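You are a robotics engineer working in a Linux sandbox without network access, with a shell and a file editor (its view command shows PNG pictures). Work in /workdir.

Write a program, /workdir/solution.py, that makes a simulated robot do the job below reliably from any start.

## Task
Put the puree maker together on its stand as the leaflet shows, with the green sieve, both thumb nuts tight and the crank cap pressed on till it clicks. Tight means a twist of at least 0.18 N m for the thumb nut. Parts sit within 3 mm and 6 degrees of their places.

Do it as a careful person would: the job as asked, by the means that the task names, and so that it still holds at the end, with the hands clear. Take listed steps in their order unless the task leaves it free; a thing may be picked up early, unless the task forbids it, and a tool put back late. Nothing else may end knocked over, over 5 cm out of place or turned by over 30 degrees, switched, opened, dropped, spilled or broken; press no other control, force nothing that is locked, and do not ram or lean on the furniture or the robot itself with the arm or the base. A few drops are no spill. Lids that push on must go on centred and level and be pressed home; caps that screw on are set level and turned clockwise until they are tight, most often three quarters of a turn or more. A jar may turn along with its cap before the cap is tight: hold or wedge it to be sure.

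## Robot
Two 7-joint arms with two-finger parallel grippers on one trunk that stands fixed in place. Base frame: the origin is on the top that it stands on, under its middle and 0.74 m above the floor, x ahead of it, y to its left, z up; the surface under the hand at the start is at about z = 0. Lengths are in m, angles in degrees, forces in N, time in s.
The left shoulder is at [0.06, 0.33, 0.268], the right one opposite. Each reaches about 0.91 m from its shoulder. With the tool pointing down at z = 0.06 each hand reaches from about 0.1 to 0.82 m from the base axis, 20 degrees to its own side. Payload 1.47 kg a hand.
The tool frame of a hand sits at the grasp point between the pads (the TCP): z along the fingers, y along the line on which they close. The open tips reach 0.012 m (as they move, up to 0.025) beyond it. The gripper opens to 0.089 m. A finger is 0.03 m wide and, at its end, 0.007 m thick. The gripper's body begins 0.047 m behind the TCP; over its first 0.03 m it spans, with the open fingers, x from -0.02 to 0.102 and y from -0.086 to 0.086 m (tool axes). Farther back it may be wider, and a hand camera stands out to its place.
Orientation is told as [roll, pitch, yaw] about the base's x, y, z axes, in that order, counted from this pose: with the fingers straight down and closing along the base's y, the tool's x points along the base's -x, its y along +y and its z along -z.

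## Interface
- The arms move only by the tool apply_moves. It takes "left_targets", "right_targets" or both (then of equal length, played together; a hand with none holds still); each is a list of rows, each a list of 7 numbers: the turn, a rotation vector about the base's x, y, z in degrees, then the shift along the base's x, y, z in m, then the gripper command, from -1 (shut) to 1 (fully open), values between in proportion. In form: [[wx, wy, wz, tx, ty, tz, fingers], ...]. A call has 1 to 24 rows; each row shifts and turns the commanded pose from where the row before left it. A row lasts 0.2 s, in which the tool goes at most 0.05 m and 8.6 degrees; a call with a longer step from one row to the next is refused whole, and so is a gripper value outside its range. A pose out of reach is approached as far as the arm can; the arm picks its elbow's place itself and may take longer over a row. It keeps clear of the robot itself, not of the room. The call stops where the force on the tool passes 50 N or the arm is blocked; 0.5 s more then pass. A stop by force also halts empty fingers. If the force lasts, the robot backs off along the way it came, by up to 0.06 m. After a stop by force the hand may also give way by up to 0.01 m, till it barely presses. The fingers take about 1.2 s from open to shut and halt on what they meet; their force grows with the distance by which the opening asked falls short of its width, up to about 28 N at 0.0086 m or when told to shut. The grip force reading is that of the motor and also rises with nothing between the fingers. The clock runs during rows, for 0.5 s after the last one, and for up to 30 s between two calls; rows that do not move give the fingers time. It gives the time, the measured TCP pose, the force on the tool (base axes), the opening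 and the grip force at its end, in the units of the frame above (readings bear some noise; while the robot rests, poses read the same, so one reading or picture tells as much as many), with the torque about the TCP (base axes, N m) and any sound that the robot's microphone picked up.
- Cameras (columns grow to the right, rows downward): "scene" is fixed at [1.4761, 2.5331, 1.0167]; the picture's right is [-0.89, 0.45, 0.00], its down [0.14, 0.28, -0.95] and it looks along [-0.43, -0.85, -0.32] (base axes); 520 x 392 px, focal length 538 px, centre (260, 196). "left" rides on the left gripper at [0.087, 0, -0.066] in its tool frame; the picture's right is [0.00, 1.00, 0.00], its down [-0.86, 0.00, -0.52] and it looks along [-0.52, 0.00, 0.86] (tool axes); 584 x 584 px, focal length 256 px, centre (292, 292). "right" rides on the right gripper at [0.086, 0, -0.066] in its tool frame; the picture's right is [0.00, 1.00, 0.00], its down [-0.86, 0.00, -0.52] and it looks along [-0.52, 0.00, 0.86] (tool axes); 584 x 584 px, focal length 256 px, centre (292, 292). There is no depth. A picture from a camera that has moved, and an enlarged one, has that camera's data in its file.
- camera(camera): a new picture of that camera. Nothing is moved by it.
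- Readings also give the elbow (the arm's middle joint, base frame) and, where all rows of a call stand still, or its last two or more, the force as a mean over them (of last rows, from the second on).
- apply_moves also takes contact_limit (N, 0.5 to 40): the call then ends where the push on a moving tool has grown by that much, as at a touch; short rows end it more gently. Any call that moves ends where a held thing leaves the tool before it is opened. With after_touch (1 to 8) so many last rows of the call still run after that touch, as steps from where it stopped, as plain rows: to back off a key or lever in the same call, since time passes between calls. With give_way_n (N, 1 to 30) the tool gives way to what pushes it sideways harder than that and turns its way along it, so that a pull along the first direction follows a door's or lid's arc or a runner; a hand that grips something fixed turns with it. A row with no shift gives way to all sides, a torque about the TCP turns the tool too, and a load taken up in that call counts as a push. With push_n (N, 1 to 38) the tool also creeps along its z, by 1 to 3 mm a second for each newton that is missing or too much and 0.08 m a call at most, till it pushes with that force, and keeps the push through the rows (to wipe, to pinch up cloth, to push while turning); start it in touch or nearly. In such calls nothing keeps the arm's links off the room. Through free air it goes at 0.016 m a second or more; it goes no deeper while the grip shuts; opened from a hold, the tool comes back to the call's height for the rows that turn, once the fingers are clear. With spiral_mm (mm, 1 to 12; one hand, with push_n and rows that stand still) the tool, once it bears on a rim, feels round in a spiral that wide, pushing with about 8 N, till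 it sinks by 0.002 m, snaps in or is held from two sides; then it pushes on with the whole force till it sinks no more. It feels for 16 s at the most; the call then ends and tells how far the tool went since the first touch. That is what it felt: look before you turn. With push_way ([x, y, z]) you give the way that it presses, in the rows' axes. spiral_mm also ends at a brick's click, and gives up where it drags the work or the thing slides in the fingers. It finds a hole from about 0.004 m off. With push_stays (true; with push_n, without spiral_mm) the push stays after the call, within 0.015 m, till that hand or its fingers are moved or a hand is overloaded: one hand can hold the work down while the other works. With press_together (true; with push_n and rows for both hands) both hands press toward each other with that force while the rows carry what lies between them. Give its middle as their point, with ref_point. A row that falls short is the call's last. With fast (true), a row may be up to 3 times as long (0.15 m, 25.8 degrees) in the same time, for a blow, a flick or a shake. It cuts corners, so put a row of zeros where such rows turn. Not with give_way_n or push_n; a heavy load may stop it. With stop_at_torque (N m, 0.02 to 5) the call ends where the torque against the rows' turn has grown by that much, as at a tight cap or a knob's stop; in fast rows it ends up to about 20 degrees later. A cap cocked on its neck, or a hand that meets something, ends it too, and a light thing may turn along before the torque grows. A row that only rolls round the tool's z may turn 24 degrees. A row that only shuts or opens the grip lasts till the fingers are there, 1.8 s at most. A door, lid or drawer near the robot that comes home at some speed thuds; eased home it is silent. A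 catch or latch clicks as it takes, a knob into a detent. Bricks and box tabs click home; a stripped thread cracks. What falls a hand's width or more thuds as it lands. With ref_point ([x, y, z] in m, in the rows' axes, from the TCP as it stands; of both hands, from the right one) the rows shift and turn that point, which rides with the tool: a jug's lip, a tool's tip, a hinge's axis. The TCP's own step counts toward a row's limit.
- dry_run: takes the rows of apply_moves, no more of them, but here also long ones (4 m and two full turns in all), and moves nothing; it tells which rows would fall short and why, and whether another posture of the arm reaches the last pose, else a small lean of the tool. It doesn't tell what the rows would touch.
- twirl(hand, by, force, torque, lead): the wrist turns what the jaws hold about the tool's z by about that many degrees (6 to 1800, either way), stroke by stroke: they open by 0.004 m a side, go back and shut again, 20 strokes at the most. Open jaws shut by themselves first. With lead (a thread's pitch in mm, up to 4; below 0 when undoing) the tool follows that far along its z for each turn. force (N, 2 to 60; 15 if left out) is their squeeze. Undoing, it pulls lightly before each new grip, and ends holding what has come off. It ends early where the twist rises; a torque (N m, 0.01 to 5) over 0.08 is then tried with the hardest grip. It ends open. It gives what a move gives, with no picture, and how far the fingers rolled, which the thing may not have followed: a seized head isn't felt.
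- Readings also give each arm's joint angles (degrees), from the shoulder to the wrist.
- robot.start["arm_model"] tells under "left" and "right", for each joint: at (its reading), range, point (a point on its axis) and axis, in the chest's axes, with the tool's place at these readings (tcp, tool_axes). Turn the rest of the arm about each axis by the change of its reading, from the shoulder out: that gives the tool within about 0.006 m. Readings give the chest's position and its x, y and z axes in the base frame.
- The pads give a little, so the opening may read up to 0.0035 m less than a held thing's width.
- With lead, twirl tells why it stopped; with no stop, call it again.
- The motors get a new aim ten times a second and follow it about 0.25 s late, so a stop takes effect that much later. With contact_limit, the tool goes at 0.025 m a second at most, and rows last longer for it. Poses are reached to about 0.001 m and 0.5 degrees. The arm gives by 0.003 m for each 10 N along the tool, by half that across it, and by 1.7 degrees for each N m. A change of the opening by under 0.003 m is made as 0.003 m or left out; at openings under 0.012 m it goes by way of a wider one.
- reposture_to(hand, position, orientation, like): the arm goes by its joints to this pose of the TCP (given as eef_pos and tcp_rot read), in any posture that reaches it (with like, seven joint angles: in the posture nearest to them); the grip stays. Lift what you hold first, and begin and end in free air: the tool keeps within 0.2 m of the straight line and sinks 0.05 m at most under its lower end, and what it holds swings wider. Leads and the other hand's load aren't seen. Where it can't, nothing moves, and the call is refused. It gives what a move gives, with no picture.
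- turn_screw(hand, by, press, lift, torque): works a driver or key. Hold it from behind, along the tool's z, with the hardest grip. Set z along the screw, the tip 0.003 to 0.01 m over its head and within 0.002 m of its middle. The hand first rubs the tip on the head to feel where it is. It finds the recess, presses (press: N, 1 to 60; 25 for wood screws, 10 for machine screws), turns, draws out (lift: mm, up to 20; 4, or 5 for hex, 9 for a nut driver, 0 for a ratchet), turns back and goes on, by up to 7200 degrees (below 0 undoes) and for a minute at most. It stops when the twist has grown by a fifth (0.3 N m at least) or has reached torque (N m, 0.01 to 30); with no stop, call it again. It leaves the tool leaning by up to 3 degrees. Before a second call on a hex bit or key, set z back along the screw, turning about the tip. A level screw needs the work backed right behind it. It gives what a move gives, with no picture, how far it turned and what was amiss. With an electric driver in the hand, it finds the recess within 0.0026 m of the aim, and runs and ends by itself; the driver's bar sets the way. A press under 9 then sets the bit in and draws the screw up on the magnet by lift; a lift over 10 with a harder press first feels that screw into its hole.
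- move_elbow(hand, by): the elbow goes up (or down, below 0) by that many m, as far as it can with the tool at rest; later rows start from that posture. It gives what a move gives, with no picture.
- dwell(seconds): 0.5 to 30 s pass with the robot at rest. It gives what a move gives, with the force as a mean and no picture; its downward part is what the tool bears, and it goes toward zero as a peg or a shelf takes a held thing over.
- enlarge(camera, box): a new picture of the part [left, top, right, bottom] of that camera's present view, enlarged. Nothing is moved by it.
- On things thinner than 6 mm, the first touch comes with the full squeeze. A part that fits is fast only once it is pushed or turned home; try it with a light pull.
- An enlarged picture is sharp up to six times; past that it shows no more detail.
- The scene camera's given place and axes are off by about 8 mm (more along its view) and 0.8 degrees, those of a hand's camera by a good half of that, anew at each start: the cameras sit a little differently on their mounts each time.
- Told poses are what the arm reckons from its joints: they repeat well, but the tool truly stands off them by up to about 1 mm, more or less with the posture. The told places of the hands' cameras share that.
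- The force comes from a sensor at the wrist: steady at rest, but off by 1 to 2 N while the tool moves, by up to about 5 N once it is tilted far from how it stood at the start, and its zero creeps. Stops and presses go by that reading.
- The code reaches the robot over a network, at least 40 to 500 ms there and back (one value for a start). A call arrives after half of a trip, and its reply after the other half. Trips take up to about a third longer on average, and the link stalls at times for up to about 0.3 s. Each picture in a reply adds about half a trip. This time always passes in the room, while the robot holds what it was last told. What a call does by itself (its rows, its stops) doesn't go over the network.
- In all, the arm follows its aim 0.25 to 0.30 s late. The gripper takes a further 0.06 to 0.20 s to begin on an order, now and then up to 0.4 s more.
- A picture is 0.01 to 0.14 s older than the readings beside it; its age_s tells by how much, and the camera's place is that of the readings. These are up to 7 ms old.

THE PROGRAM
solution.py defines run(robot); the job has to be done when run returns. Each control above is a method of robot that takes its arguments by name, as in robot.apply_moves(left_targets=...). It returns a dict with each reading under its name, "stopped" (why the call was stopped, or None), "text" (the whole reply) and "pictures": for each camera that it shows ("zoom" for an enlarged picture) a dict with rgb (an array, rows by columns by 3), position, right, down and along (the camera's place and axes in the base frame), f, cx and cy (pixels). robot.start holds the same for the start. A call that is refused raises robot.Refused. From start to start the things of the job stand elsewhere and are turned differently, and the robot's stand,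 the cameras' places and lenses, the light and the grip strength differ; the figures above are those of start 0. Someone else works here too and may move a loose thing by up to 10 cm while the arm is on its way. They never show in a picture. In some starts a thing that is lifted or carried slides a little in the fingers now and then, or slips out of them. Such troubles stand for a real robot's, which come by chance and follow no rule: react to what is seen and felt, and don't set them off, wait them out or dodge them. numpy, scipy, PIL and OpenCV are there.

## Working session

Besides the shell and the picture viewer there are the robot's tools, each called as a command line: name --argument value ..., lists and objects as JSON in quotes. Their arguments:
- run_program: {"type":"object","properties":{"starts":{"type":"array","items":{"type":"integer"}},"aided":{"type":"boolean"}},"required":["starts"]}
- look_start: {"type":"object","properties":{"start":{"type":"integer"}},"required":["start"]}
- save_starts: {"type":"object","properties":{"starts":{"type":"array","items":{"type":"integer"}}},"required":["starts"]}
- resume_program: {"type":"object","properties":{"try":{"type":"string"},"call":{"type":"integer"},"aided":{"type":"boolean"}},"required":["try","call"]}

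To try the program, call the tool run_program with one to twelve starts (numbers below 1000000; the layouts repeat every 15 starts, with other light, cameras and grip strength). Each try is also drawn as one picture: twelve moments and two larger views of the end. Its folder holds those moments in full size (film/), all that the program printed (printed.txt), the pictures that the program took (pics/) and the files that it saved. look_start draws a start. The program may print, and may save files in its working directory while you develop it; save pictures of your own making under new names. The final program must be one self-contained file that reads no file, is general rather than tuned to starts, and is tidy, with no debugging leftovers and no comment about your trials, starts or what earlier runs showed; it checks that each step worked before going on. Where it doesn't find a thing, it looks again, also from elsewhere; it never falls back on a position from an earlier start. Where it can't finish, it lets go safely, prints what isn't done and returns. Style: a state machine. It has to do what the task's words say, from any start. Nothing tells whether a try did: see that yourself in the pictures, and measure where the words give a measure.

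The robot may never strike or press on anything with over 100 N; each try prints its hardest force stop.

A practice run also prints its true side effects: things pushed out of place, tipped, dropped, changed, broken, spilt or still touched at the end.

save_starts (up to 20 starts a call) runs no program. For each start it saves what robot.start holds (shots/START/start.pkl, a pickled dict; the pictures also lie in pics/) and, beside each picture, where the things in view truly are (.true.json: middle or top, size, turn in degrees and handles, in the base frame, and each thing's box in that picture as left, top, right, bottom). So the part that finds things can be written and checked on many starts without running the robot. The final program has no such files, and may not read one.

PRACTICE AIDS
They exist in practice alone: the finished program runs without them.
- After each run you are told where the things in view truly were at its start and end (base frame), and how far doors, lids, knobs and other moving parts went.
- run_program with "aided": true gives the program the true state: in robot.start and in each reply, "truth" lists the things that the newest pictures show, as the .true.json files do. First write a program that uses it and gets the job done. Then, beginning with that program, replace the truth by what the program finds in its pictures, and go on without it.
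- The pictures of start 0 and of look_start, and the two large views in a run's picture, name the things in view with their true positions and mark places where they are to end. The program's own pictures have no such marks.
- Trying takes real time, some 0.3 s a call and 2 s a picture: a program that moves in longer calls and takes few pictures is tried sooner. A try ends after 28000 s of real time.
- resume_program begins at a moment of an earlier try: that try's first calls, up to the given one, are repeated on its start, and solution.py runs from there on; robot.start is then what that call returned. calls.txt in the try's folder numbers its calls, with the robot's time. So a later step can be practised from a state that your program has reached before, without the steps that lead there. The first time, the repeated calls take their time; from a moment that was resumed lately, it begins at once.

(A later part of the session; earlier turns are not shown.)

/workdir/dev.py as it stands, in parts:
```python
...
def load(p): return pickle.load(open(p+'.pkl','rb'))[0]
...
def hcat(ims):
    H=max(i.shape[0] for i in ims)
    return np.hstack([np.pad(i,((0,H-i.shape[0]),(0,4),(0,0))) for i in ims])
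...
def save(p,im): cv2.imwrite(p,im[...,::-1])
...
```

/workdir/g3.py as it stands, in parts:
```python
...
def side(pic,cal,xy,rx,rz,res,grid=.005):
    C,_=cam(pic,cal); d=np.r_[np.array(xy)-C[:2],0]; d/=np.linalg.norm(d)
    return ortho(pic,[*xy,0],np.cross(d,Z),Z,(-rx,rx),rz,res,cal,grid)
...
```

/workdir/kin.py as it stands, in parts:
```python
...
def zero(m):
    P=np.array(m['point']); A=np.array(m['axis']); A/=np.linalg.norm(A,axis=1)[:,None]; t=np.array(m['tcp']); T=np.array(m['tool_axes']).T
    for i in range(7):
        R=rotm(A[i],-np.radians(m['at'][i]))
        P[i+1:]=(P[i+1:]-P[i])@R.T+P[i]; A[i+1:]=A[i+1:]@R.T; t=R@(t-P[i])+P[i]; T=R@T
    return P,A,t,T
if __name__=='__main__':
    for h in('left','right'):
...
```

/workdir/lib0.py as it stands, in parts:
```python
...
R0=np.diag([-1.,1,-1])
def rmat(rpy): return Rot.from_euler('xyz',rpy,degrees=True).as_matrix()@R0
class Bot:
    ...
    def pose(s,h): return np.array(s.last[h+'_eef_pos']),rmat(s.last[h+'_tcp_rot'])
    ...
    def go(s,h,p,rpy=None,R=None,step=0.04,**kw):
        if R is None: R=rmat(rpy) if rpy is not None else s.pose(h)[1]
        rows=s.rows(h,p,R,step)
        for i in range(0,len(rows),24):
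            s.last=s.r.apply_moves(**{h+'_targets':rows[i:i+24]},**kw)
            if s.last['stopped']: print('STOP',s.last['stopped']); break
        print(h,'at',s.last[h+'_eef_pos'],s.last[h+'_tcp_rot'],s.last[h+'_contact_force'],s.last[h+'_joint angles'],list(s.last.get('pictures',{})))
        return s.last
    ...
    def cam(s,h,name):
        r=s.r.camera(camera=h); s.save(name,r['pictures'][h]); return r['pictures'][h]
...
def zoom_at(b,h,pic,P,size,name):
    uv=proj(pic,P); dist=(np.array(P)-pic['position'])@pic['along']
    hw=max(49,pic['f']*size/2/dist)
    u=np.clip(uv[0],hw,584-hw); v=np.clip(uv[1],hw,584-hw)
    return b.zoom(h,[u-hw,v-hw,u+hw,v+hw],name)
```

```bash
cd /workdir; cat > kin2.py <<'E'
from dev import *
UP=np.array([.0525,0,.293]); FORE=np.array([-.0775,0,.3425]); HAND=np.array([-.076,0,.2468])
LO=np.radians([-175,-116,-175,-3,-175,-95,-175]); HI=np.radians([175,118,175,181,175,178,175])
def Rz(a):
    a=np.asarray(a,float); c,s=np.cos(a),np.sin(a); o=0*a
    return np.stack([np.stack([c,-s,o],-1),np.stack([s,c,o],-1),np.stack([o,o,o+1],-1)],-2)
def Ry(a):
    a=np.asarray(a,float); c,s=np.cos(a),np.sin(a); o=0*a
    return np.stack([np.stack([c,o,s],-1),np.stack([o,o+1,o],-1),np.stack([-s,o,c],-1)],-2)
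FL=np.diag([-1.,-1,1]); R0=np.diag([-1.,1,-1])
def fk(q):
    M3=Rz(q[...,0])@Ry(q[...,1])@Rz(q[...,2]); E=M3@UP; M4=M3@Ry(q[...,3]); W=E+M4@FORE
    M6=M4@Rz(q[...,4])@Ry(q[...,5]); return E,W,W+M6@HAND,M6@Rz(q[...,6])@FL
def unit(v): return v/np.linalg.norm(v,axis=-1,keepdims=True)
def ik(p,R,step=5):
    q7=np.radians(np.arange(-170,171,step)); M6=R@FL@Rz(-q7); W=p-M6@HAND; y=M6[...,1]
    a,b=np.linalg.norm(UP),np.linalg.norm(FORE); c=((W**2).sum(1)-a*a-b*b)/(2*a*b)
    q4=np.arccos(c.clip(-1,1))+np.arctan2(UP[0],UP[2])-np.arctan2(FORE[0],FORE[2])
    w=unit(UP+Ry(q4)@FORE); ax=Ry(q4)[...,2]; ca=(w*ax).sum(1); e=unit(ax-ca[:,None]*w); sa=(e*ax).sum(1)
    Wn=unit(W); wy=(Wn*y).sum(1); u=y-wy[:,None]*Wn; nu=np.linalg.norm(u,axis=1); u=unit(u); k=-ca*wy/(sa*nu)
    ok=(abs(c)<1)&(abs(k)<1); out=[]
    for sg in(1,-1):
        E=k[:,None]*u+sg*np.sqrt((1-k*k).clip(0))[:,None]*np.cross(Wn,u)
        M3=np.stack([Wn,E,np.cross(Wn,E)],-1)@np.stack([w,e,np.cross(w,e)],-2)
        N=np.swapaxes(M3@Ry(q4),1,2)@M6; q5=np.arctan2(-N[:,0,1],N[:,1,1]); q6=np.arctan2(-N[:,2,0],N[:,2,2])
        for f in(1,-1):
            q=np.c_[np.arctan2(f*M3[:,1,2],f*M3[:,0,2]),f*np.arccos(M3[:,2,2].clip(-1,1)),np.arctan2(f*M3[:,2,1],-f*M3[:,2,0]),q4,q5,q6,q7]
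            out.append(q[ok&((q>LO)&(q<HI)).all(1)])
    return np.concatenate(out)
if __name__=='__main__':
    np.set_printoptions(precision=0,suppress=True)
    for d in(.12,.14,.165,.2,.25):
        Q=ik(np.array([d,0,.028-.268]),Rz(np.pi)@R0,10); E,W,T,R=fk(Q)
        assert np.allclose(T,[d,0,-.24])
        print('d',d)
        for q,e,w in zip(Q,E,W):
            if e[2]>-.05 and q[6]>=0 and abs(q[0])<2.3: print(np.degrees(q),(e+[0,0,.268])*1000,w[:2]*1000)
E
python3 kin2.py | head -90
```

```text
d 0.12
[  89.   46. -115.  179. -116.  -46.   90.] [ 50. 194. 488.] [120. -76.]
[  96.   35. -122.  177. -125.  -37.  100.] [ 29. 150. 523.] [133. -75.]
[ 103.   28. -126.  175. -133.  -31.  110.] [ 17. 118. 541.] [146. -71.]
[ 110.   23. -131.  174. -140.  -28.  120.] [  9.  92. 551.] [158. -66.]
[ 117.   19. -135.  172. -147.  -25.  130.] [  5.  72. 557.] [169. -58.]
[ 126.   16. -140.  171. -154.  -24.  140.] [  2.  54. 561.] [178. -49.]
[ -91.  -46.   65.  179. -116.  -46.   90.] [ 50. 194. 488.] [120. -76.]
[ -84.  -35.   58.  177. -125.  -37.  100.] [ 29. 150. 523.] [133. -75.]
[ -77.  -28.   54.  175. -133.  -31.  110.] [ 17. 118. 541.] [146. -71.]
[ -70.  -23.   49.  174. -140.  -28.  120.] [  9.  92. 551.] [158. -66.]
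[ -63.  -19.   45.  172. -147.  -25.  130.] [  5.  72. 557.] [169. -58.]
[ -54.  -16.   40.  171. -154.  -24.  140.] [  2.  54. 561.] [178. -49.]
[ -44.  -14.   33.  170. -160.  -23.  150.] [  1.  39. 563.] [186. -38.]
[ -31.  -12.   24.  170. -167.  -22.  160.] [ -0.  25. 565.] [191. -26.]
[ -17.  -11.   13.  169. -174.  -21.  170.] [ -1.  12. 565.] [195. -13.]
d 0.14
[ 78.  86. -94. 178. -94. -86.  80.] [110. 275. 293.] [127. -75.]
[  85.   49. -108.  176. -111.  -50.   90.] [ 68. 204. 474.] [140. -76.]
[  91.   35. -114.  174. -121.  -38.  100.] [ 46. 153. 519.] [153. -75.]
[  96.   27. -118.  172. -130.  -32.  110.] [ 34. 118. 539.] [166. -71.]
[ 102.   22. -121.  170. -137.  -28.  120.] [ 27.  91. 550.] [178. -66.]
[ 108.   17. -124.  169. -145.  -26.  130.] [ 23.  70. 556.] [189. -58.]
[ 115.   14. -128.  167. -152.  -24.  140.] [ 21.  53. 560.] [198. -49.]
[ 124.   11. -135.  166. -159.  -23.  150.] [ 19.  38. 563.] [206. -38.]
[-102.  -86.   86.  178.  -94.  -86.   80.] [110. 275. 293.] [127. -75.]
[ -95.  -49.   72.  176. -111.  -50.   90.] [ 68. 204. 474.] [140. -76.]
[ -89.  -35.   66.  174. -121.  -38.  100.] [ 46. 153. 519.] [153. -75.]
[ -84.  -27.   62.  172. -130.  -32.  110.] [ 34. 118. 539.] [166. -71.]
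[ -78.  -22.   59.  170. -137.  -28.  120.] [ 27.  91. 550.] [178. -66.]
[ -72.  -17.   56.  169. -145.  -26.  130.] [ 23.  70. 556.] [189. -58.]
[ -65.  -14.   52.  167. -152.  -24.  140.] [ 21.  53. 560.] [198. -49.]
[ -56.  -11.   45.  166. -159.  -23.  150.] [ 19.  38. 563.] [206. -38.]
[ -43.   -9.   36.  166. -166.  -22.  160.] [ 19.  24. 564.] [211. -26.]
[ -24.   -7.   21.  165. -173.  -22.  170.] [ 19.  12. 565.] [215. -13.]
d 0.165
[  80.   55. -100.  172. -106.  -57.   90.] [ 90. 223. 443.] [165. -76.]
[  85.   37. -105.  170. -117.  -41.  100.] [ 66. 162. 509.] [178. -75.]
[  88.   28. -107.  167. -126.  -34.  110.] [ 54. 122. 534.] [191. -71.]
[  91.   22. -109.  166. -135.  -29.  120.] [ 48.  93. 547.] [203. -66.]
[  94.   17. -109.  164. -143.  -27.  130.] [ 44.  71. 554.] [214. -58.]
[  98.   13. -110.  163. -150.  -25.  140.] [ 42.  53. 558.] [223. -49.]
[ 103.    9. -112.  162. -158.  -23.  150.] [ 41.  38. 560.] [231. -38.]
[ 111.    6. -117.  161. -165.  -23.  160.] [ 41.  24. 562.] [236. -26.]
[ 129.    4. -132.  160. -173.  -22.  170.] [ 40.  12. 563.] [240. -13.]
[-100.  -55.   80.  172. -106.  -57.   90.] [ 90. 223. 443.] [165. -76.]
[ -95.  -37.   75.  170. -117.  -41.  100.] [ 66. 162. 509.] [178. -75.]
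[ -92.  -28.   73.  167. -126.  -34.  110.] [ 54. 122. 534.] [191. -71.]
[ -89.  -22.   71.  166. -135.  -29.  120.] [ 48.  93. 547.] [203. -66.]
[ -86.  -17.   71.  164. -143.  -27.  130.] [ 44.  71. 554.] [214. -58.]
[ -82.  -13.   70.  163. -150.  -25.  140.] [ 42.  53. 558.] [223. -49.]
[ -77.   -9.   68.  162. -158.  -23.  150.] [ 41.  38. 560.] [231. -38.]
[ -69.   -6.   63.  161. -165.  -23.  160.] [ 41.  24. 562.] [236. -26.]
[ -51.   -4.   48.  160. -173.  -22.  170.] [ 40.  12. 563.] [240. -13.]
d 0.2
[ 75.  74. -93. 166. -97. -76.  90.] [123. 258. 350.] [200. -76.]
[  77.   43.  -96.  163. -112.  -48.  100.] [ 95. 181. 484.] [213. -75.]
[  78.   31.  -95.  161. -122.  -37.  110.] [ 82. 133. 521.] [226. -71.]
[  78.   23.  -94.  159. -131.  -32.  120.] [ 75. 100. 538.] [238. -66.]
[  77.   18.  -90.  157. -140.  -29.  130.] [ 72.  76. 547.] [249. -58.]
[  75.   14.  -86.  156. -148.  -27.  140.] [ 70.  56. 552.] [258. -49.]
[  71.   10.  -79.  155. -156.  -25.  150.] [ 69.  40. 555.] [266. -38.]
[  62.    7.  -68.  154. -164.  -24.  160.] [ 68.  26. 557.] [271. -26.]
[  44.    4.  -47.  154. -172.  -24.  170.] [ 68.  13. 557.] [275. -13.]
[-105.  -74.   87.  166.  -97.  -76.   90.] [123. 258. 350.] [200. -76.]
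[-103.  -43.   84.  163. -112.  -48.  100.] [ 95. 181. 484.] [213. -75.]
[-102.  -31.   85.  161. -122.  -37.  110.] [ 82. 133. 521.] [226. -71.]
[-102.  -23.   86.  159. -131.  -32.  120.] [ 75. 100. 538.] [238. -66.]
[-103.  -18.   90.  157. -140.  -29.  130.] [ 72.  76. 547.] [249. -58.]
[-105.  -14.   94.  156. -148.  -27.  140.] [ 70.  56. 552.] [258. -49.]
[-109.  -10.  101.  155. -156.  -25.  150.] [ 69.  40. 555.] [266. -38.]
[-118.   -7.  112.  154. -164.  -24.  160.] [ 68.  26. 557.] [271. -26.]
[ 30. -35. -50. 180. -50.  35.  30.] [ -99. -104.  528.] [134. -38.]
[ 43. -46. -68. 178. -66.  47.  40.] [-112. -169.  486.] [142. -49.]
d 0.25
[  70.   59.  -89.  154. -104.  -62.  100.] [135. 219. 417.] [263. -75.]
[  68.   39.  -85.  152. -117.  -45.  110.] [119. 156. 491.] [276. -71.]
[  65.   29.  -80.  149. -127.  -37.  120.] [112. 116. 518.] [288. -66.]
[  60.   23.  -73.  148. -137.  -33.  130.] [108.  86. 532.] [299. -58.]
[  54.   18.  -64.  146. -146.  -30.  140.] [106.  64. 539.] [308. -49.]
[  45.   15.  -53.  145. -154.  -28.  150.] [105.  45. 543.] [316. -38.]
[  33.   12.  -39.  144. -163.  -27.  160.] [104.  29. 545.] [321. -26.]
[  18.   11.  -21.  143. -172.  -27.  170.] [104.  14. 547.] [325. -13.]
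[-110.  -59.   91.  154. -104.  -62.  100.] [135. 219. 417.] [263. -75.]
[-112.  -39.   95.  152. -117.  -45.  110.] [119. 156. 491.] [276. -71.]
[-115.  -29.  100.  149. -127.  -37.  120.] [112. 116. 518.] [288. -66.]
[-120.  -23.  107.  148. -137.  -33.  130.] [108.  86. 532.] [299. -58.]
[-126.  -18.  116.  146. -146.  -30.  140.] [106.  64. 539.] [308. -49.]
[-122.   33.  106.  169.  -59.   38.   40.] [ -36. -153.  521.] [192. -49.]
[-114.   58.   96.  166.  -76.   60.   50.] [ -53. -245.  429.] [201. -58.]
```

```bash
cd /workdir; cat lib0.py > solution.py; cat >> solution.py <<'E'
def run(robot):
    b=Bot(robot); h='right'
    np.set_printoptions(precision=2,suppress=True)
    def err(p,R): 
        q,Q=b.pose(h); return np.r_[(q-p)*1000,np.degrees(Rot.from_matrix(Q@R.T).as_rotvec())]
    def mv(rows,**k):
        b.last=robot.apply_moves(right_targets=[list(map(float,r)) for r in rows],**k); return b.last
    p=np.array([0.25,-0.25,0.16]); R=rmat([0,0,-120])
    b.go(h,p,R=R); print('e',err(p,R))
    for i in range(2): b.last=robot.dwell(seconds=0.5); print('dw',err(p,R))
    mv([[0]*6+[1]]*2); print('zero rows',err(p,R))
    for i in range(4):
        e=err(p,R); mv([[*(-e[3:]),*(-e[:3]/1000),1],[0]*6+[1]]); print('corr',err(p,R))
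    for i in range(3):
        mv([[0,0,0,0,0,-.01,1]]*2+[[0]*6+[1]]); p=p+[0,0,-.02]; print('down',err(p,R))
    for i in range(6):
        mv([[0,0,0,0.0003,0,0,1],[0]*6+[1]]); print('step .3',err(p,R))
    for i in range(4):
        mv([[0,0,0,-0.0003,0,0,1],[0]*6+[1]]); print('step -.3',err(p,R))
    b.go(h,[0.25,-0.25,0.04],R=R)
    for g in(1,.5,0,-.4,-.75,-1):
        t=b.last['t']; mv([[0]*6+[g]]); w=b.last['right_width']; print('grip t',b.last['t']-t,b.last['right_finger_force'])
        r=mv([[0,0,0,0,0,-.002,g]]*18,contact_limit=3)
        print('g',g,'w',w,'z',r['right_eef_pos'],r['right_contact_force'],r['stopped'],r['t'])
        if g==1: print(r['text'])
        b.last=robot.dwell(seconds=0.5); print('   ',b.last['right_eef_pos'],b.last['right_contact_force'])
        b.grip[h]=g; b.go(h,[0.25,-0.25,0.04],R=R)
    b.grip[h]=1
    b.go(h,[0.3,-0.1,0.25],[0,0,-180])
    h='left'
    b.go('left',[0.3,0.2,0.30],[0,0,90]);b.go('left',[0.3,0.2,0.30],[0,0,180]);b.go('left',[0.3,0.2,0.30],[0,0,270])
    b.go('left',[0.3,0.16,0.32],R=Rot.from_euler('z',270,degrees=True).as_matrix()@rmat([0,-55,0]))
    b.go('left',[0.3,0.16,0.32])
    pic=b.cam('left','g0w'); zoom_at(b,'left',pic,[0.3,-0.1,0.31],0.26,'g0')
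    b.go('right',[0.3,-0.1,0.25],[0,0,-90]); b.go('right',[0.3,-0.1,0.25]); zoom_at(b,'left',pic,[0.3,-0.1,0.31],0.26,'g1')
    b.grip['right']=-.5; b.last=robot.apply_moves(right_targets=[[0]*6+[-.5]]);zoom_at(b,'left',pic,[0.3,-0.1,0.31],0.26,'g2')
    b.go('right',[0.3,-0.1,0.25],[0,0,-180]);b.go('right',[0.3,-0.1,0.25],[0,0,-270]); b.go('right',[0.3,-0.1,0.25]); zoom_at(b,'left',pic,[0.3,-0.1,0.31],0.26,'g3')
    b.go('right',[0.3,-0.3,0.3],[0,0,-180])
    b.go('left',[0.3,0.4,0.30],[0,0,200])
    t=b.last['t']
    try:
        r=robot.reposture_to(hand='left',position=[0.213,0.404,0.15],orientation=[0,0,-154],like=[-10,-20,-20,155,150,-45,-150]); print(r['text'],r['t']-t); b.last=r
        print(robot.dry_run(left_targets=[[0,0,0,0,0,-.12,1],[0,0,0,0,0,.2,1],[0,0,0,.02,-.3,0,1]])['text'])
        b.go('left',[0.213,0.404,0.05]); b.go('left',[0.213,0.404,0.25]); b.go('left',[0.23,0.105,0.25]);b.go('left',[0.23,0.105,0.2])
    except robot.Refused as e: print('REF',e)
E
```

```text
(no output)
```

run_program --starts '[13]'

```text
start 13: the program ran to its end; ended at 117 s after 71 calls; force stops 0; side effects: none; picture: runs/005_start13/film.png
truly, at the start (base frame, m): puree bowl middle [0.093, 0.167, 0.026], turned 174.0 degrees; puree hopper middle [0.353, 0.301, 0.025], turned -87.0 degrees; fine sieve middle [0.213, 0.404, 0.009], turned 91.0 degrees; puree paddle middle [0.312, -0.139, 0.044], turned 149.0 degrees; bridge bar middle [0.179, -0.118, 0.008], turned 80.0 degrees; puree crank middle [0.396, 0.124, 0.02], turned -33.0 degrees; thumb nut middle [0.077, -0.087, 0.009], turned -70.0 degrees; thumb nut middle [0.46, -0.139, 0.009], turned -78.0 degrees; crank cap middle [0.394, -0.303, 0.01], turned 91.0 degrees; leaflet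 middle [0.572, 0.185, 0.133], turned -89.0 degrees; coarse sieve middle [0.32, 0.515, 0.009], turned -90.0 degrees
truly, at the end (base frame, m): puree bowl middle [0.093, 0.167, 0.026], turned 174.0 degrees; puree hopper middle [0.353, 0.301, 0.025], turned -87.0 degrees; fine sieve middle [0.213, 0.404, 0.009], turned 91.0 degrees; puree paddle middle [0.312, -0.139, 0.044], turned 149.0 degrees; bridge bar middle [0.179, -0.118, 0.008], turned 80.0 degrees; thumb nut middle [0.077, -0.087, 0.009], turned -70.0 degrees; thumb nut middle [0.46, -0.139, 0.009], turned -78.0 degrees; crank cap middle [0.394, -0.303, 0.01], turned 91.0 degrees; leaflet middle [0.572, 0.185, 0.133], turned -89.0 degrees; stoneware crock middle [0.6, -0.345, 0.043], turned -90.0 degrees
2002, 0.3004] [0.1, 0.0, 179.9] [0.8, 0.2, -0.1] [30.8, -41.1, -1.8, 140.0, -1.2, 81.1, 29.6] []
left at [0.2994, 0.1999, 0.3002] [0.0, 0.1, -89.9] [0.3, 0.3, -0.2] [6.6, -43.2, 15.5, 139.8, 10.5, 82.5, 106.8] []
left at [0.3, 0.1599, 0.3201] [0.3, -54.7, -90.2] [0.1, 1.2, -0.4] [15.3, -50.6, -14.9, 156.0, 45.3, 73.5, 81.6] []
left at [0.3001, 0.16, 0.3203] [0.3, -54.7, -90.2] [0.1, 1.3, -0.3] [15.2, -50.6, -14.9, 156.0, 45.3, 73.5, 81.6] []
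right at [0.3006, -0.1002, 0.2501] [0.1, 0.0, -90.2] [-0.1, -0.1, -0.2] [15.4, -30.8, 24.0, 139.3, 12.7, 69.7, -57.9] []
right at [0.2992, -0.0992, 0.25] [0.1, 0.0, -90.4] [-0.2, 0.0, 0.1] [15.5, -31.0, 24.2, 139.4, 12.9, 69.7, -57.6] []
right at [0.3007, -0.1008, 0.2502] [-0.1, 0.3, 179.9] [0.0, -0.2, 0.0] [-4.1, -37.6, 39.1, 138.6, 23.6, 73.3, 21.7] []
right at [0.2999, -0.0997, 0.2497] [-0.1, 0.0, 90.2] [0.0, -0.1, 0.0] [-24.9, -51.9, 51.5, 136.7, 38.2, 83.4, 97.6] []
right at [0.3001, -0.0997, 0.2498] [-0.1, 0.0, 90.3] [0.0, -0.1, 0.0] [-24.9, -51.8, 51.4, 136.7, 38.2, 83.4, 97.4] []
right at [0.2994, -0.3004, 0.3006] [0.0, -0.2, -179.8] [-0.1, -0.1, -0.1] [-5.2, -48.5, 8.1, 143.3, 6.1, 85.1, -0.6] []
left at [0.3002, 0.3998, 0.3001] [-0.1, -0.3, -160.0] [0.6, 0.2, -0.4] [20.1, -51.5, -23.5, 141.6, -18.2, 87.9, 25.8] []
t: 109.2
left_eef_pos: [0.2133, 0.4044, 0.1498]
left_tcp_rot: [-0.1, 0.1, -154.2]
left_contact_force: [0.7, 0.0, -0.1]
left_ft_torque: [-0.01, 0.11, 0.01]
left_width: 0.0889
left_finger_force: 0.1
left_joint angles: [6.1, -25.8, -22.8, 153.6, 167.3, -51.1, -160.7]
left_elbow: [-0.0209, 0.359, 0.553]
right_eef_pos: [0.2996, -0.3002, 0.3008]
right_tcp_rot: [0.0, -0.2, -179.9]
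right_contact_force: [-0.1, -0.1, 0.0]
right_ft_torque: [0.01, 0.0, 0.0]
right_width: 0.0224
right_finger_force: 0.1
right_joint angles: [-5.3, -48.5, 8.2, 143.3, 6.1, 85.1, -0.5]
right_elbow: [-0.124, -0.306, 0.5011]
chest position: [-0.0, 0.0, 0.2678]
chest axes: [[1.0, 0.0, 0.0], [0.0, 1.0, 0.0], [0.0, 0.0, 1.0]] 5.400000000000006
every row is in reach
left at [0.2123, 0.404, 0.0498] [-0.2, -0.1, -154.2] [0.3, -0.1, -0.2] [29.1, -10.6, -47.2, 159.8, 163.2, -28.5, -157.0] []
left at [0.213, 0.4035, 0.2511] [0.0, 0.2, -154.1] [0.7, 0.2, 0.1] [28.1, -39.6, -29.8, 142.6, 160.6, -73.8, -144.3] []
left at [0.2299, 0.105, 0.2494] [-0.1, 0.0, -154.1] [0.4, 0.3, -0.1] [84.7, -8.6, -28.3, 121.6, 175.5, -66.2, -95.5] []
left at [0.23, 0.1055, 0.2001] [-0.1, 0.0, -154.1] [0.5, 0.3, -0.2] [93.2, -6.3, -37.4, 127.3, 175.5, -57.9, -95.7] []
```

```bash
cd /workdir; grep -v "^left_\|^chest\|^right at" runs/005*/printed.txt | head -75 | cut -c1-220
```

```text
e [ 0.5  -1.1   0.2   0.19  0.12 -0.3 ]
dw [ 0.6  -1.    0.5   0.1   0.17 -0.2 ]
dw [ 0.6  -1.    0.6   0.1   0.17 -0.2 ]
zero rows [ 0.6  -1.    0.5   0.1   0.17 -0.2 ]
corr [ 0.5   0.2   0.7   0.04 -0.14 -0.  ]
corr [-0.6   0.3  -0.5   0.04 -0.14 -0.  ]
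corr [ 0.5  -0.5   0.4   0.04 -0.14 -0.  ]
corr [-0.3   0.3  -0.9  -0.16  0.32 -0.  ]
down [-1.    0.1  -0.2  -0.16  0.32 -0.  ]
down [-0.8   0.2  -0.   -0.16  0.32 -0.  ]
down [-0.8  -0.3  -0.3  -0.25  0.37 -0.  ]
step .3 [ 0.2   0.3   0.   -0.16  0.32 -0.  ]
step .3 [ 0.1   0.3  -0.1  -0.16  0.32 -0.  ]
step .3 [ 0.1   0.3  -0.1  -0.16  0.32 -0.  ]
step .3 [ 0.1   0.3  -0.1  -0.16  0.32 -0.  ]
step .3 [ 1.    0.6  -0.2  -0.16  0.32 -0.  ]
step .3 [ 0.9   0.6  -0.2  -0.16  0.32 -0.  ]
step -.3 [ 0.9   0.6  -0.3  -0.16  0.32 -0.  ]
step -.3 [ 0.9   0.6  -0.3  -0.16  0.32 -0.  ]
step -.3 [ 0.    0.4  -0.5  -0.16  0.32 -0.  ]
step -.3 [ 0.1   0.4  -0.4  -0.16  0.32 -0.  ]
grip t 1.0 0.1
g 1 w 0.0889 z [0.2503, -0.2498, 0.0124] [-0.2, -0.1, 1.1] stopped in row 16 (right hand): the force on the tool changed by as much as was asked; the commanded pose now lies on the row's line, as far along as the tool go
t: 34.2
right_eef_pos: [0.2503, -0.2498, 0.0124]
right_tcp_rot: [0.0, 0.0, -119.9]
right_contact_force: [-0.2, -0.1, 1.1]
right_ft_torque: [0.02, 0.05, 0.03]
right_width: 0.0889
right_finger_force: 0.1
right_joint angles: [9.1, -19.9, 24.0, 180.9, 25.0, 19.0, -52.1]
right_elbow: [0.0031, -0.3181, 0.56]
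right joints allow a turn about the tool's z of: [0.0, -130.0]
stopped in row 16 (right hand): the force on the tool changed by as much as was asked; the commanded pose now lies on the row's line, as far along as the tool got
    [0.2503, -0.2498, 0.0125] [0.1, 0.1, 0.9]
grip t 1.6000000000000014 3.4
g 0.5 w 0.0684 z [0.2506, -0.25, 0.0198] [0.0, -1.0, 5.2] stopped in row 2 (right hand): the force on the tool changed by as much as was asked; the commanded pose now lies on the row's line, as far along as the tool got 
    [0.25, -0.25, 0.0196] [-0.9, 0.3, 1.3]
grip t 1.5999999999999943 0.1
g 0 w 0.0447 z [0.2502, -0.2504, 0.0238] [-0.3, -0.5, 1.7] stopped in row 11 (right hand): the force on the tool changed by as much as was asked; the commanded pose now lies on the row's line, as far along as the tool go
    [0.2502, -0.2504, 0.0238] [-0.1, -0.1, 0.8]
grip t 1.3999999999999986 0.1
g -0.4 w 0.0268 z [0.2499, -0.2498, 0.0252] [-0.2, 0.0, 0.1] stopped in row 9 (right hand): the force on the tool changed by as much as was asked; the commanded pose now lies on the row's line, as far along as the tool g
    [0.2499, -0.2498, 0.0253] [0.0, 0.0, 0.1]
grip t 1.3999999999999986 0.0
g -0.75 w 0.0109 z [0.2501, -0.25, 0.0253] [-0.1, -0.2, 0.4] stopped in row 9 (right hand): the force on the tool changed by as much as was asked; the commanded pose now lies on the row's line, as far along as the tool g
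    [0.2501, -0.2501, 0.0253] [0.0, 0.1, 0.5]
grip t 1.2999999999999972 20.4
g -1 w 0.0 z [0.2504, -0.2504, 0.0246] [0.0, 0.1, 0.5] stopped in row 10 (right hand): the force on the tool changed by as much as was asked; the commanded pose now lies on the row's line, as far along as the tool got 64
    [0.2504, -0.2505, 0.0247] [0.0, 0.1, 0.4]
left at [0.2993, 0.1997, 0.3005] [-0.2, 0.0, 90.1] [0.4, 0.5, 0.5] [55.6, -44.5, -18.8, 139.8, -13.2, 83.2, -46.3] []
left at [0.3007, 0.2002, 0.3004] [0.1, 0.0, 179.9] [0.8, 0.2, -0.1] [30.8, -41.1, -1.8, 140.0, -1.2, 81.1, 29.6] []
left at [0.2994, 0.1999, 0.3002] [0.0, 0.1, -89.9] [0.3, 0.3, -0.2] [6.6, -43.2, 15.5, 139.8, 10.5, 82.5, 106.8] []
left at [0.3, 0.1599, 0.3201] [0.3, -54.7, -90.2] [0.1, 1.2, -0.4] [15.3, -50.6, -14.9, 156.0, 45.3, 73.5, 81.6] []
left at [0.3001, 0.16, 0.3203] [0.3, -54.7, -90.2] [0.1, 1.3, -0.3] [15.2, -50.6, -14.9, 156.0, 45.3, 73.5, 81.6] []
left at [0.3002, 0.3998, 0.3001] [-0.1, -0.3, -160.0] [0.6, 0.2, -0.4] [20.1, -51.5, -23.5, 141.6, -18.2, 87.9, 25.8] []
t: 109.2
right_eef_pos: [0.2996, -0.3002, 0.3008]
right_tcp_rot: [0.0, -0.2, -179.9]
right_contact_force: [-0.1, -0.1, 0.0]
right_ft_torque: [0.01, 0.0, 0.0]
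right_width: 0.0224
right_finger_force: 0.1
right_joint angles: [-5.3, -48.5, 8.2, 143.3, 6.1, 85.1, -0.5]
right_elbow: [-0.124, -0.306, 0.5011]
every row is in reach
left at [0.2123, 0.404, 0.0498] [-0.2, -0.1, -154.2] [0.3, -0.1, -0.2] [29.1, -10.6, -47.2, 159.8, 163.2, -28.5, -157.0] []
left at [0.213, 0.4035, 0.2511] [0.0, 0.2, -154.1] [0.7, 0.2, 0.1] [28.1, -39.6, -29.8, 142.6, 160.6, -73.8, -144.3] []
left at [0.2299, 0.105, 0.2494] [-0.1, 0.0, -154.1] [0.4, 0.3, -0.1] [84.7, -8.6, -28.3, 121.6, 175.5, -66.2, -95.5] []
left at [0.23, 0.1055, 0.2001] [-0.1, 0.0, -154.1] [0.5, 0.3, -0.2] [93.2, -6.3, -37.4, 127.3, 175.5, -57.9, -95.7] []
```

```bash
cd /workdir; grep "^right at" runs/005*/printed.txt | head -8 | cut -c1-160; grep -i "stop" runs/005*/printed.txt | sed -n 4,5p | cut -c 150-500; cat > g4.py <<'E'
from g3 import *
c=lambda n:load('runs/005_start13/'+n)
save('tmp/a.png',hcat([side(c(n),cL,(.3,-.1),.12,(.21,.47),.0005,.01) for n in('g0','g1','g2','g3')]))
E
python3 g4.py
```

```text
right at [0.2505, -0.2511, 0.1602] [-0.2, 0.1, -120.3] [-0.2, -0.2, 0.1] [21.8, -56.1, 0.5, 170.0, 0.7, 66.2, -37.8] []
right at [0.2506, -0.2504, 0.0401] [0.0, -0.1, -120.0] [0.2, 0.0, 0.1] [12.0, -31.8, 18.3, 181.0, 18.7, 30.9, -48.5] []
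right at [0.2499, -0.2501, 0.0166] [0.1, 0.0, -119.9] [-0.1, -0.1, 0.3] [9.3, -22.1, 23.9, 181.1, 24.9, 20.9, -51.9] []
right at [0.249, -0.2506, 0.0392] [0.0, 0.1, -119.9] [0.0, 0.1, 0.0] [9.6, -32.3, 22.9, 181.1, 23.6, 31.3, -51.4] []
right at [0.2496, -0.25, 0.0397] [0.1, 0.1, -119.8] [-0.3, -0.4, -0.1] [9.7, -32.4, 22.7, 181.0, 23.3, 31.4, -51.2] []
right at [0.2491, -0.2502, 0.0397] [0.0, 0.1, -119.9] [-0.1, 0.0, 0.0] [9.8, -32.4, 22.4, 181.1, 23.2, 31.4, -51.2] []
right at [0.25, -0.2502, 0.0395] [0.0, 0.1, -119.9] [0.0, 0.0, 0.1] [9.8, -32.1, 22.2, 180.9, 22.9, 31.2, -51.1] []
right at [0.2498, -0.2495, 0.0397] [-0.1, -0.1, -120.4] [-0.2, 0.4, 0.2] [9.8, -31.9, 22.2, 180.7, 22.7, 31.4, -50.4] []
 commanded pose now lies on the row's line, as far along as the tool got 45.7
e commanded pose now lies on the row's line, as far along as the tool got 51.9
```

View /workdir/tmp/a.png

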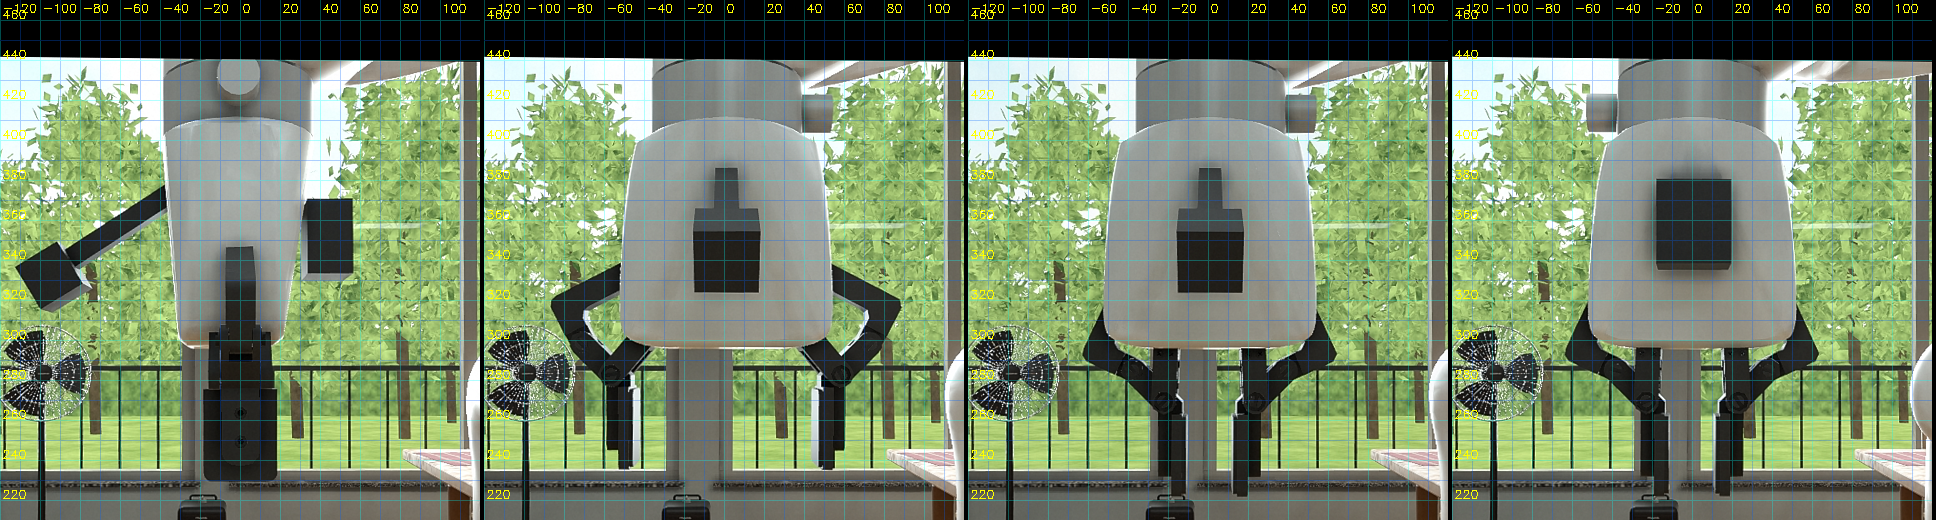

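```bash
cd /workdir
mkdir -p src; cat > src/a_base.py <<'E'
"""Assemble the puree maker on its stand, in the order of the leaflet.

The hand cameras find the parts by colour and shape and measure them by fitting outline models.
Each camera is calibrated on the stand before its hand is used.  A state machine (class Job)
fetches one part after the other, seats it by sight and feel, and checks it before going on.
Lengths are in metres, angles in radians unless a name says otherwise.
"""
from dataclasses import dataclass, field

import cv2
import numpy as np
from scipy.ndimage import map_coordinates
from scipy.optimize import least_squares
from scipy.spatial.transform import Rotation

rad, deg = np.radians, np.degrees
UP = np.array([0.0, 0.0, 1.0])
TOOL_DOWN = np.diag([-1.0, 1.0, -1.0])


# ---------------------------------------------------------------- geometry

def norm(v):
    return np.linalg.norm(v, axis=-1)


def unit(v):
    return v / np.maximum(norm(v), 1e-12)[..., None]


def wrap(angle, period=2 * np.pi):
    return (angle + period / 2) % period - period / 2


def turn(axis, angle):
    """Rotation matrices about coordinate axis 0, 1 or 2, for one angle or an array of them."""
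    angle = np.asarray(angle, float)
    i, j = (axis + 1) % 3, (axis + 2) % 3
    m = np.zeros(angle.shape + (3, 3))
    m[..., axis, axis] = 1
    m[..., i, i] = m[..., j, j] = np.cos(angle)
    m[..., j, i] = np.sin(angle)
    m[..., i, j] = -m[..., j, i]
    return m


def rotvec(matrix):
    return Rotation.from_matrix(matrix).as_rotvec()


def rotmat(vector):
    return cv2.Rodrigues(np.asarray(vector, float))[0]


class Pose:
    """A rigid transform: position p and rotation R."""

    def __init__(self, p=(0, 0, 0), R=None):
        self.p = np.array(p, float)
        self.R = np.eye(3) if R is None else np.array(R, float)

    @staticmethod
    def level(x, y, z=0.0, yaw=0.0):
        return Pose((x, y, z), turn(2, yaw))

    def __matmul__(self, other):
        return Pose(self(other.p), self.R @ other.R)

    def __call__(self, points):
        return np.asarray(points) @ self.R.T + self.p

    def inverse(self):
        return Pose(-self.p @ self.R, self.R.T)

    def shifted(self, by):
        return Pose(self.p + by, self.R)

    def at_height(self, z):
        return Pose((self.p[0], self.p[1], z), self.R)

    def toward(self, other, share):
        return Pose(self.p + share * (other.p - self.p), rotmat(share * rotvec(other.R @ self.R.T)) @ self.R)

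    @property
    def yaw(self):
        return np.arctan2(self.R[1, 0] - self.R[0, 1], self.R[0, 0] + self.R[1, 1])

    @property
    def tilt(self):
        return np.arccos(np.clip(self.R[2, 2], -1, 1))


def tool_at(position, yaw):
    """The tool pointing down, its camera looking in the direction yaw."""
    return Pose(position, turn(2, yaw) @ TOOL_DOWN)
E
cat > src/b_kin.py <<'E'


# ---------------------------------------------------------------- kinematics

class Arm:
    """Forward and closed-form inverse kinematics, with all joints counted about +z or +y."""

    def __init__(self, model, chest):
        points, axes = np.array(model["point"]), unit(np.array(model["axis"]))
        tcp, frame = np.array(model["tcp"]), np.array(model["tool_axes"]).T
        for i, reading in enumerate(rad(model["at"])):
            back = rotmat(-reading * axes[i])
            points[i + 1:] = (points[i + 1:] - points[i]) @ back.T + points[i]
            axes[i + 1:] = axes[i + 1:] @ back.T
            tcp, frame = back @ (tcp - points[i]) + points[i], back @ frame
        self.sign = np.sign(axes.sum(1))
        self.low, self.high = np.sort(rad(model["range"]) * self.sign[:, None]).T
        self.shoulder = points[0] + chest
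        self.upper, self.fore, self.hand = (
            link * (1, 0, 1) for link in (points[3] - points[0], points[4] - points[3], tcp - points[4]))
        self.flange = np.round(frame)

    def forward(self, q):
        """Elbow, wrist and TCP positions and the tool's rotation."""
        q = np.asarray(q)
        m = turn(2, q[..., 0]) @ turn(1, q[..., 1]) @ turn(2, q[..., 2])
        elbow = self.shoulder + m @ self.upper
        m = m @ turn(1, q[..., 3])
        wrist = elbow + m @ self.fore
        m = m @ turn(2, q[..., 4]) @ turn(1, q[..., 5])
        return elbow, wrist, wrist + m @ self.hand, m @ turn(2, q[..., 6]) @ self.flange

    def tool(self, q):
        return Pose(*self.forward(q)[2:])

    def postures(self, pose):
        """The joint angles that reach a pose, sampled over the last joint's range."""
        q7 = rad(np.arange(-170, 171, 5.0))
        m6 = pose.R @ self.flange.T @ turn(2, -q7)
        wrist, hinge = pose.p - self.shoulder - m6 @ self.hand, m6[..., 1]
        a, b = norm(self.upper), norm(self.fore)
        bend = (norm(wrist) ** 2 - a * a - b * b) / (2 * a * b)
        q4 = (np.arccos(bend.clip(-1, 1)) + np.arctan2(self.upper[0], self.upper[2])
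              - np.arctan2(self.fore[0], self.fore[2]))
        elbow = turn(1, q4)
        line, forearm = unit(self.upper + elbow @ self.fore), elbow[..., 2]
        along = (line * forearm).sum(1)
        across = forearm - along[:, None] * line
        local = np.stack([line, unit(across), np.cross(line, unit(across))], -2)
        wrist = unit(wrist)
        lean = (wrist * hinge).sum(1)
        side = hinge - lean[:, None] * wrist
        swivel = -along * lean / np.maximum(norm(across) * norm(side), 1e-9)
        possible = (abs(bend) < 1) & (abs(swivel) < 1)
        rest = np.sqrt((1 - swivel ** 2).clip(0))[:, None] * np.cross(wrist, unit(side))
        found = []
        for branch in (1, -1):
            out = swivel[:, None] * unit(side) + branch * rest
            m3 = np.stack([wrist, out, np.cross(wrist, out)], -1) @ local
            n = np.swapaxes(m3 @ elbow, 1, 2) @ m6
            q5, q6 = np.arctan2(-n[:, 0, 1], n[:, 1, 1]), np.arctan2(-n[:, 2, 0], n[:, 2, 2])
            for s in (1, -1):
                q = np.c_[np.arctan2(s * m3[:, 1, 2], s * m3[:, 0, 2]), s * np.arccos(m3[:, 2, 2].clip(-1, 1)),
                          np.arctan2(s * m3[:, 2, 1], -s * m3[:, 2, 0]), q4, q5, q6, q7]
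                found.append(q[possible & ((q > self.low) & (q < self.high)).all(1)])
        return np.concatenate(found)

    def strain(self, q):
        """A cost that grows near the joints' ends, with the elbow's swivel and with a flipped wrist."""
        room = np.minimum(q - self.low, self.high - q)
        near_end = (np.maximum(0, 1 - room / rad([25, 35, 25, 14, 12, 15, 35])) ** 2).sum(-1)
        stretched = np.maximum(0, 1 - (q[..., 3] - rad(22)) / rad(35)) ** 2
        swivel = np.sin(q[..., 4]) ** 2 + 0.3 * q[..., 2] ** 2
        return 4 * near_end + 4 * stretched + swivel + 0.6 * (abs(q[..., 4]) > np.pi / 2)
E
cat > build.py <<'E'
import sys,glob
src=''.join(open(f).read() for f in sorted(glob.glob('/workdir/src/*.py')))
open('/workdir/core.py','w').write(src)
for f in sys.argv[1:]: src+='\n\n'+open(f).read()
open('/workdir/solution.py','w').write(src)
E
cat > t_survey.py <<'E'
def run(robot):
    import pickle
    st=robot.start; arms={h:Arm(st['arm_model'][h],st['chest position']) for h in('left','right')}
    out=[]
    def rep(h,q):
        a=arms[h]; T=a.tool(rad(q))
        try: r=robot.reposture_to(hand=h,position=T.p.tolist(),orientation=Rotation.from_matrix(T.R@TOOL_DOWN).as_euler('xyz',degrees=True).tolist(),like=(np.array(q)*a.sign).tolist())
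        except robot.Refused as e: print('REFUSED',e); return None
        print(h,r['t'],r[h+'_eef_pos'],r[h+'_tcp_rot'],r[h+'_joint angles'],r['stopped']); return r
    robot.apply_moves(**{h+'_targets':[[0,0,0,0,0,(0.42-st[h+'_eef_pos'][2])/3,1]]*3 for h in arms})
    post=lambda az:[az,-50,0,120,0,140,0]
    rep('right',[-75,-25,0,115,0,90,0])
    for h,s in(('left',1),('right',-1)):
        for az in(-50,5,60):
            r=rep(h,post(az*s))
            if r:
                c=robot.camera(camera=h); out.append((h,c['pictures'][h],{k:v for k,v in c.items() if k!='pictures'}))
        rep(h,[75*s,-25,0,115,0,90,0])
    pickle.dump(out,open('survey.pkl','wb'))
E
python3 build.py; python3 - <<'E'
from core import *
import pickle
st=pickle.load(open('shots/13/start.pkl','rb'))
for h in('left','right'):
    a=Arm(st['arm_model'][h],st['chest position']); q=rad(st[h+'_joint angles'])*a.sign
    T=a.tool(q); print(T.p,st[h+'_eef_pos']); Q=a.postures(T); print(len(Q),deg(Q[np.argmin(norm(Q-q))]).round(),deg(q))
for q in([0,-50,0,120,0,140,0],[0,-50,0,120,0,70,0],[0,-45,0,112,0,82,0],[0,-40,0,110,0,80,0],[-75,-25,0,115,0,90,0]):
    T=a.tool(rad(q)); print(q,T.p,T([.087,0,-.066]),T.R@[-.52,0,.86],a.forward(rad(q))[0])
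E
```

```text
[0.41222473 0.21059497 0.30906991] [0.4122, 0.2108, 0.3088]
91 [-85. -38.  50. 123.  28.  84. 135.] [-83.6 -36.6  48.9 122.9  26.9  83.8 135.9]
[ 0.37550132 -0.10958827  0.37192602] [0.3753, -0.1097, 0.372]
72 [  56.  -18.  -17.  111.   -5.   87. -140.] [  56.   -18.5  -17.1  111.1   -5.3   86.6 -140. ]
[0, -50, 0, 120, 0, 140, 0] [ 0.1071839  -0.33        0.43458248] [ 0.21552811 -0.33        0.44824015] [-0.88033321  0.         -0.48478185] [-0.13074395 -0.33        0.49637177]
[0, -50, 0, 120, 0, 70, 0] [ 0.3815105 -0.33       0.5462223] [ 0.40573238 -0.33        0.65270375] [ 0.15445423  0.         -0.99304778] [-0.13074395 -0.33        0.49637177]
[0, -45, 0, 112, 0, 82, 0] [ 0.36723134 -0.33        0.54497185] [ 0.40781238 -0.33        0.6463532 ] [-0.00279425  0.         -1.00498368] [-0.11009676 -0.33        0.51212642]
[0, -40, 0, 110, 0, 80, 0] [ 0.39648164 -0.33        0.54033886] [ 0.43882585 -0.33        0.64099653] [-0.02033321  0.         -1.00478185] [-0.08815504 -0.33        0.52602159]
[-75, -25, 0, 115, 0, 90, 0] [ 0.14860615 -0.66068266  0.38630274] [ 0.17112341 -0.74471821  0.45230274] [-0.1345859   0.50228143 -0.86      ] [ 0.04025881 -0.25632486  0.55556825]
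```

```bash
cd /workdir; python3 - <<'E'
from core import *
import pickle
st=pickle.load(open('shots/13/start.pkl','rb'));h='right'
a=Arm(st['arm_model'][h],st['chest position'])
for q in([0,-55,0,130,0,74,0],[0,-55,0,135,0,69,0],[0,-60,0,135,0,74,0]):
    T=a.tool(rad(q)); print(q,T.p,T([.087,0,-.066]),T.R@[-.52,0,.86],a.forward(rad(q))[0])
E
sed -i 's/post=lambda az:.*/post=lambda az:[az,-55,0,133,0,71,0]/' t_survey.py; python3 build.py t_survey.py
```

```text
[0, -55, 0, 130, 0, 74, 0] [ 0.35316175 -0.33        0.47005862] [ 0.39374279 -0.33        0.57143997] [-0.00279425  0.         -1.00498368] [-0.14993945 -0.33        0.47887756]
[0, -55, 0, 135, 0, 69, 0] [ 0.36622502 -0.33        0.44234856] [ 0.40680606 -0.33        0.54372991] [-0.00279425  0.         -1.00498368] [-0.14993945 -0.33        0.47887756]
[0, -60, 0, 135, 0, 74, 0] [ 0.33556401 -0.33        0.45095797] [ 0.37614505 -0.33        0.55233933] [-0.00279425  0.         -1.00498368] [-0.16753719 -0.33        0.45977692]
```

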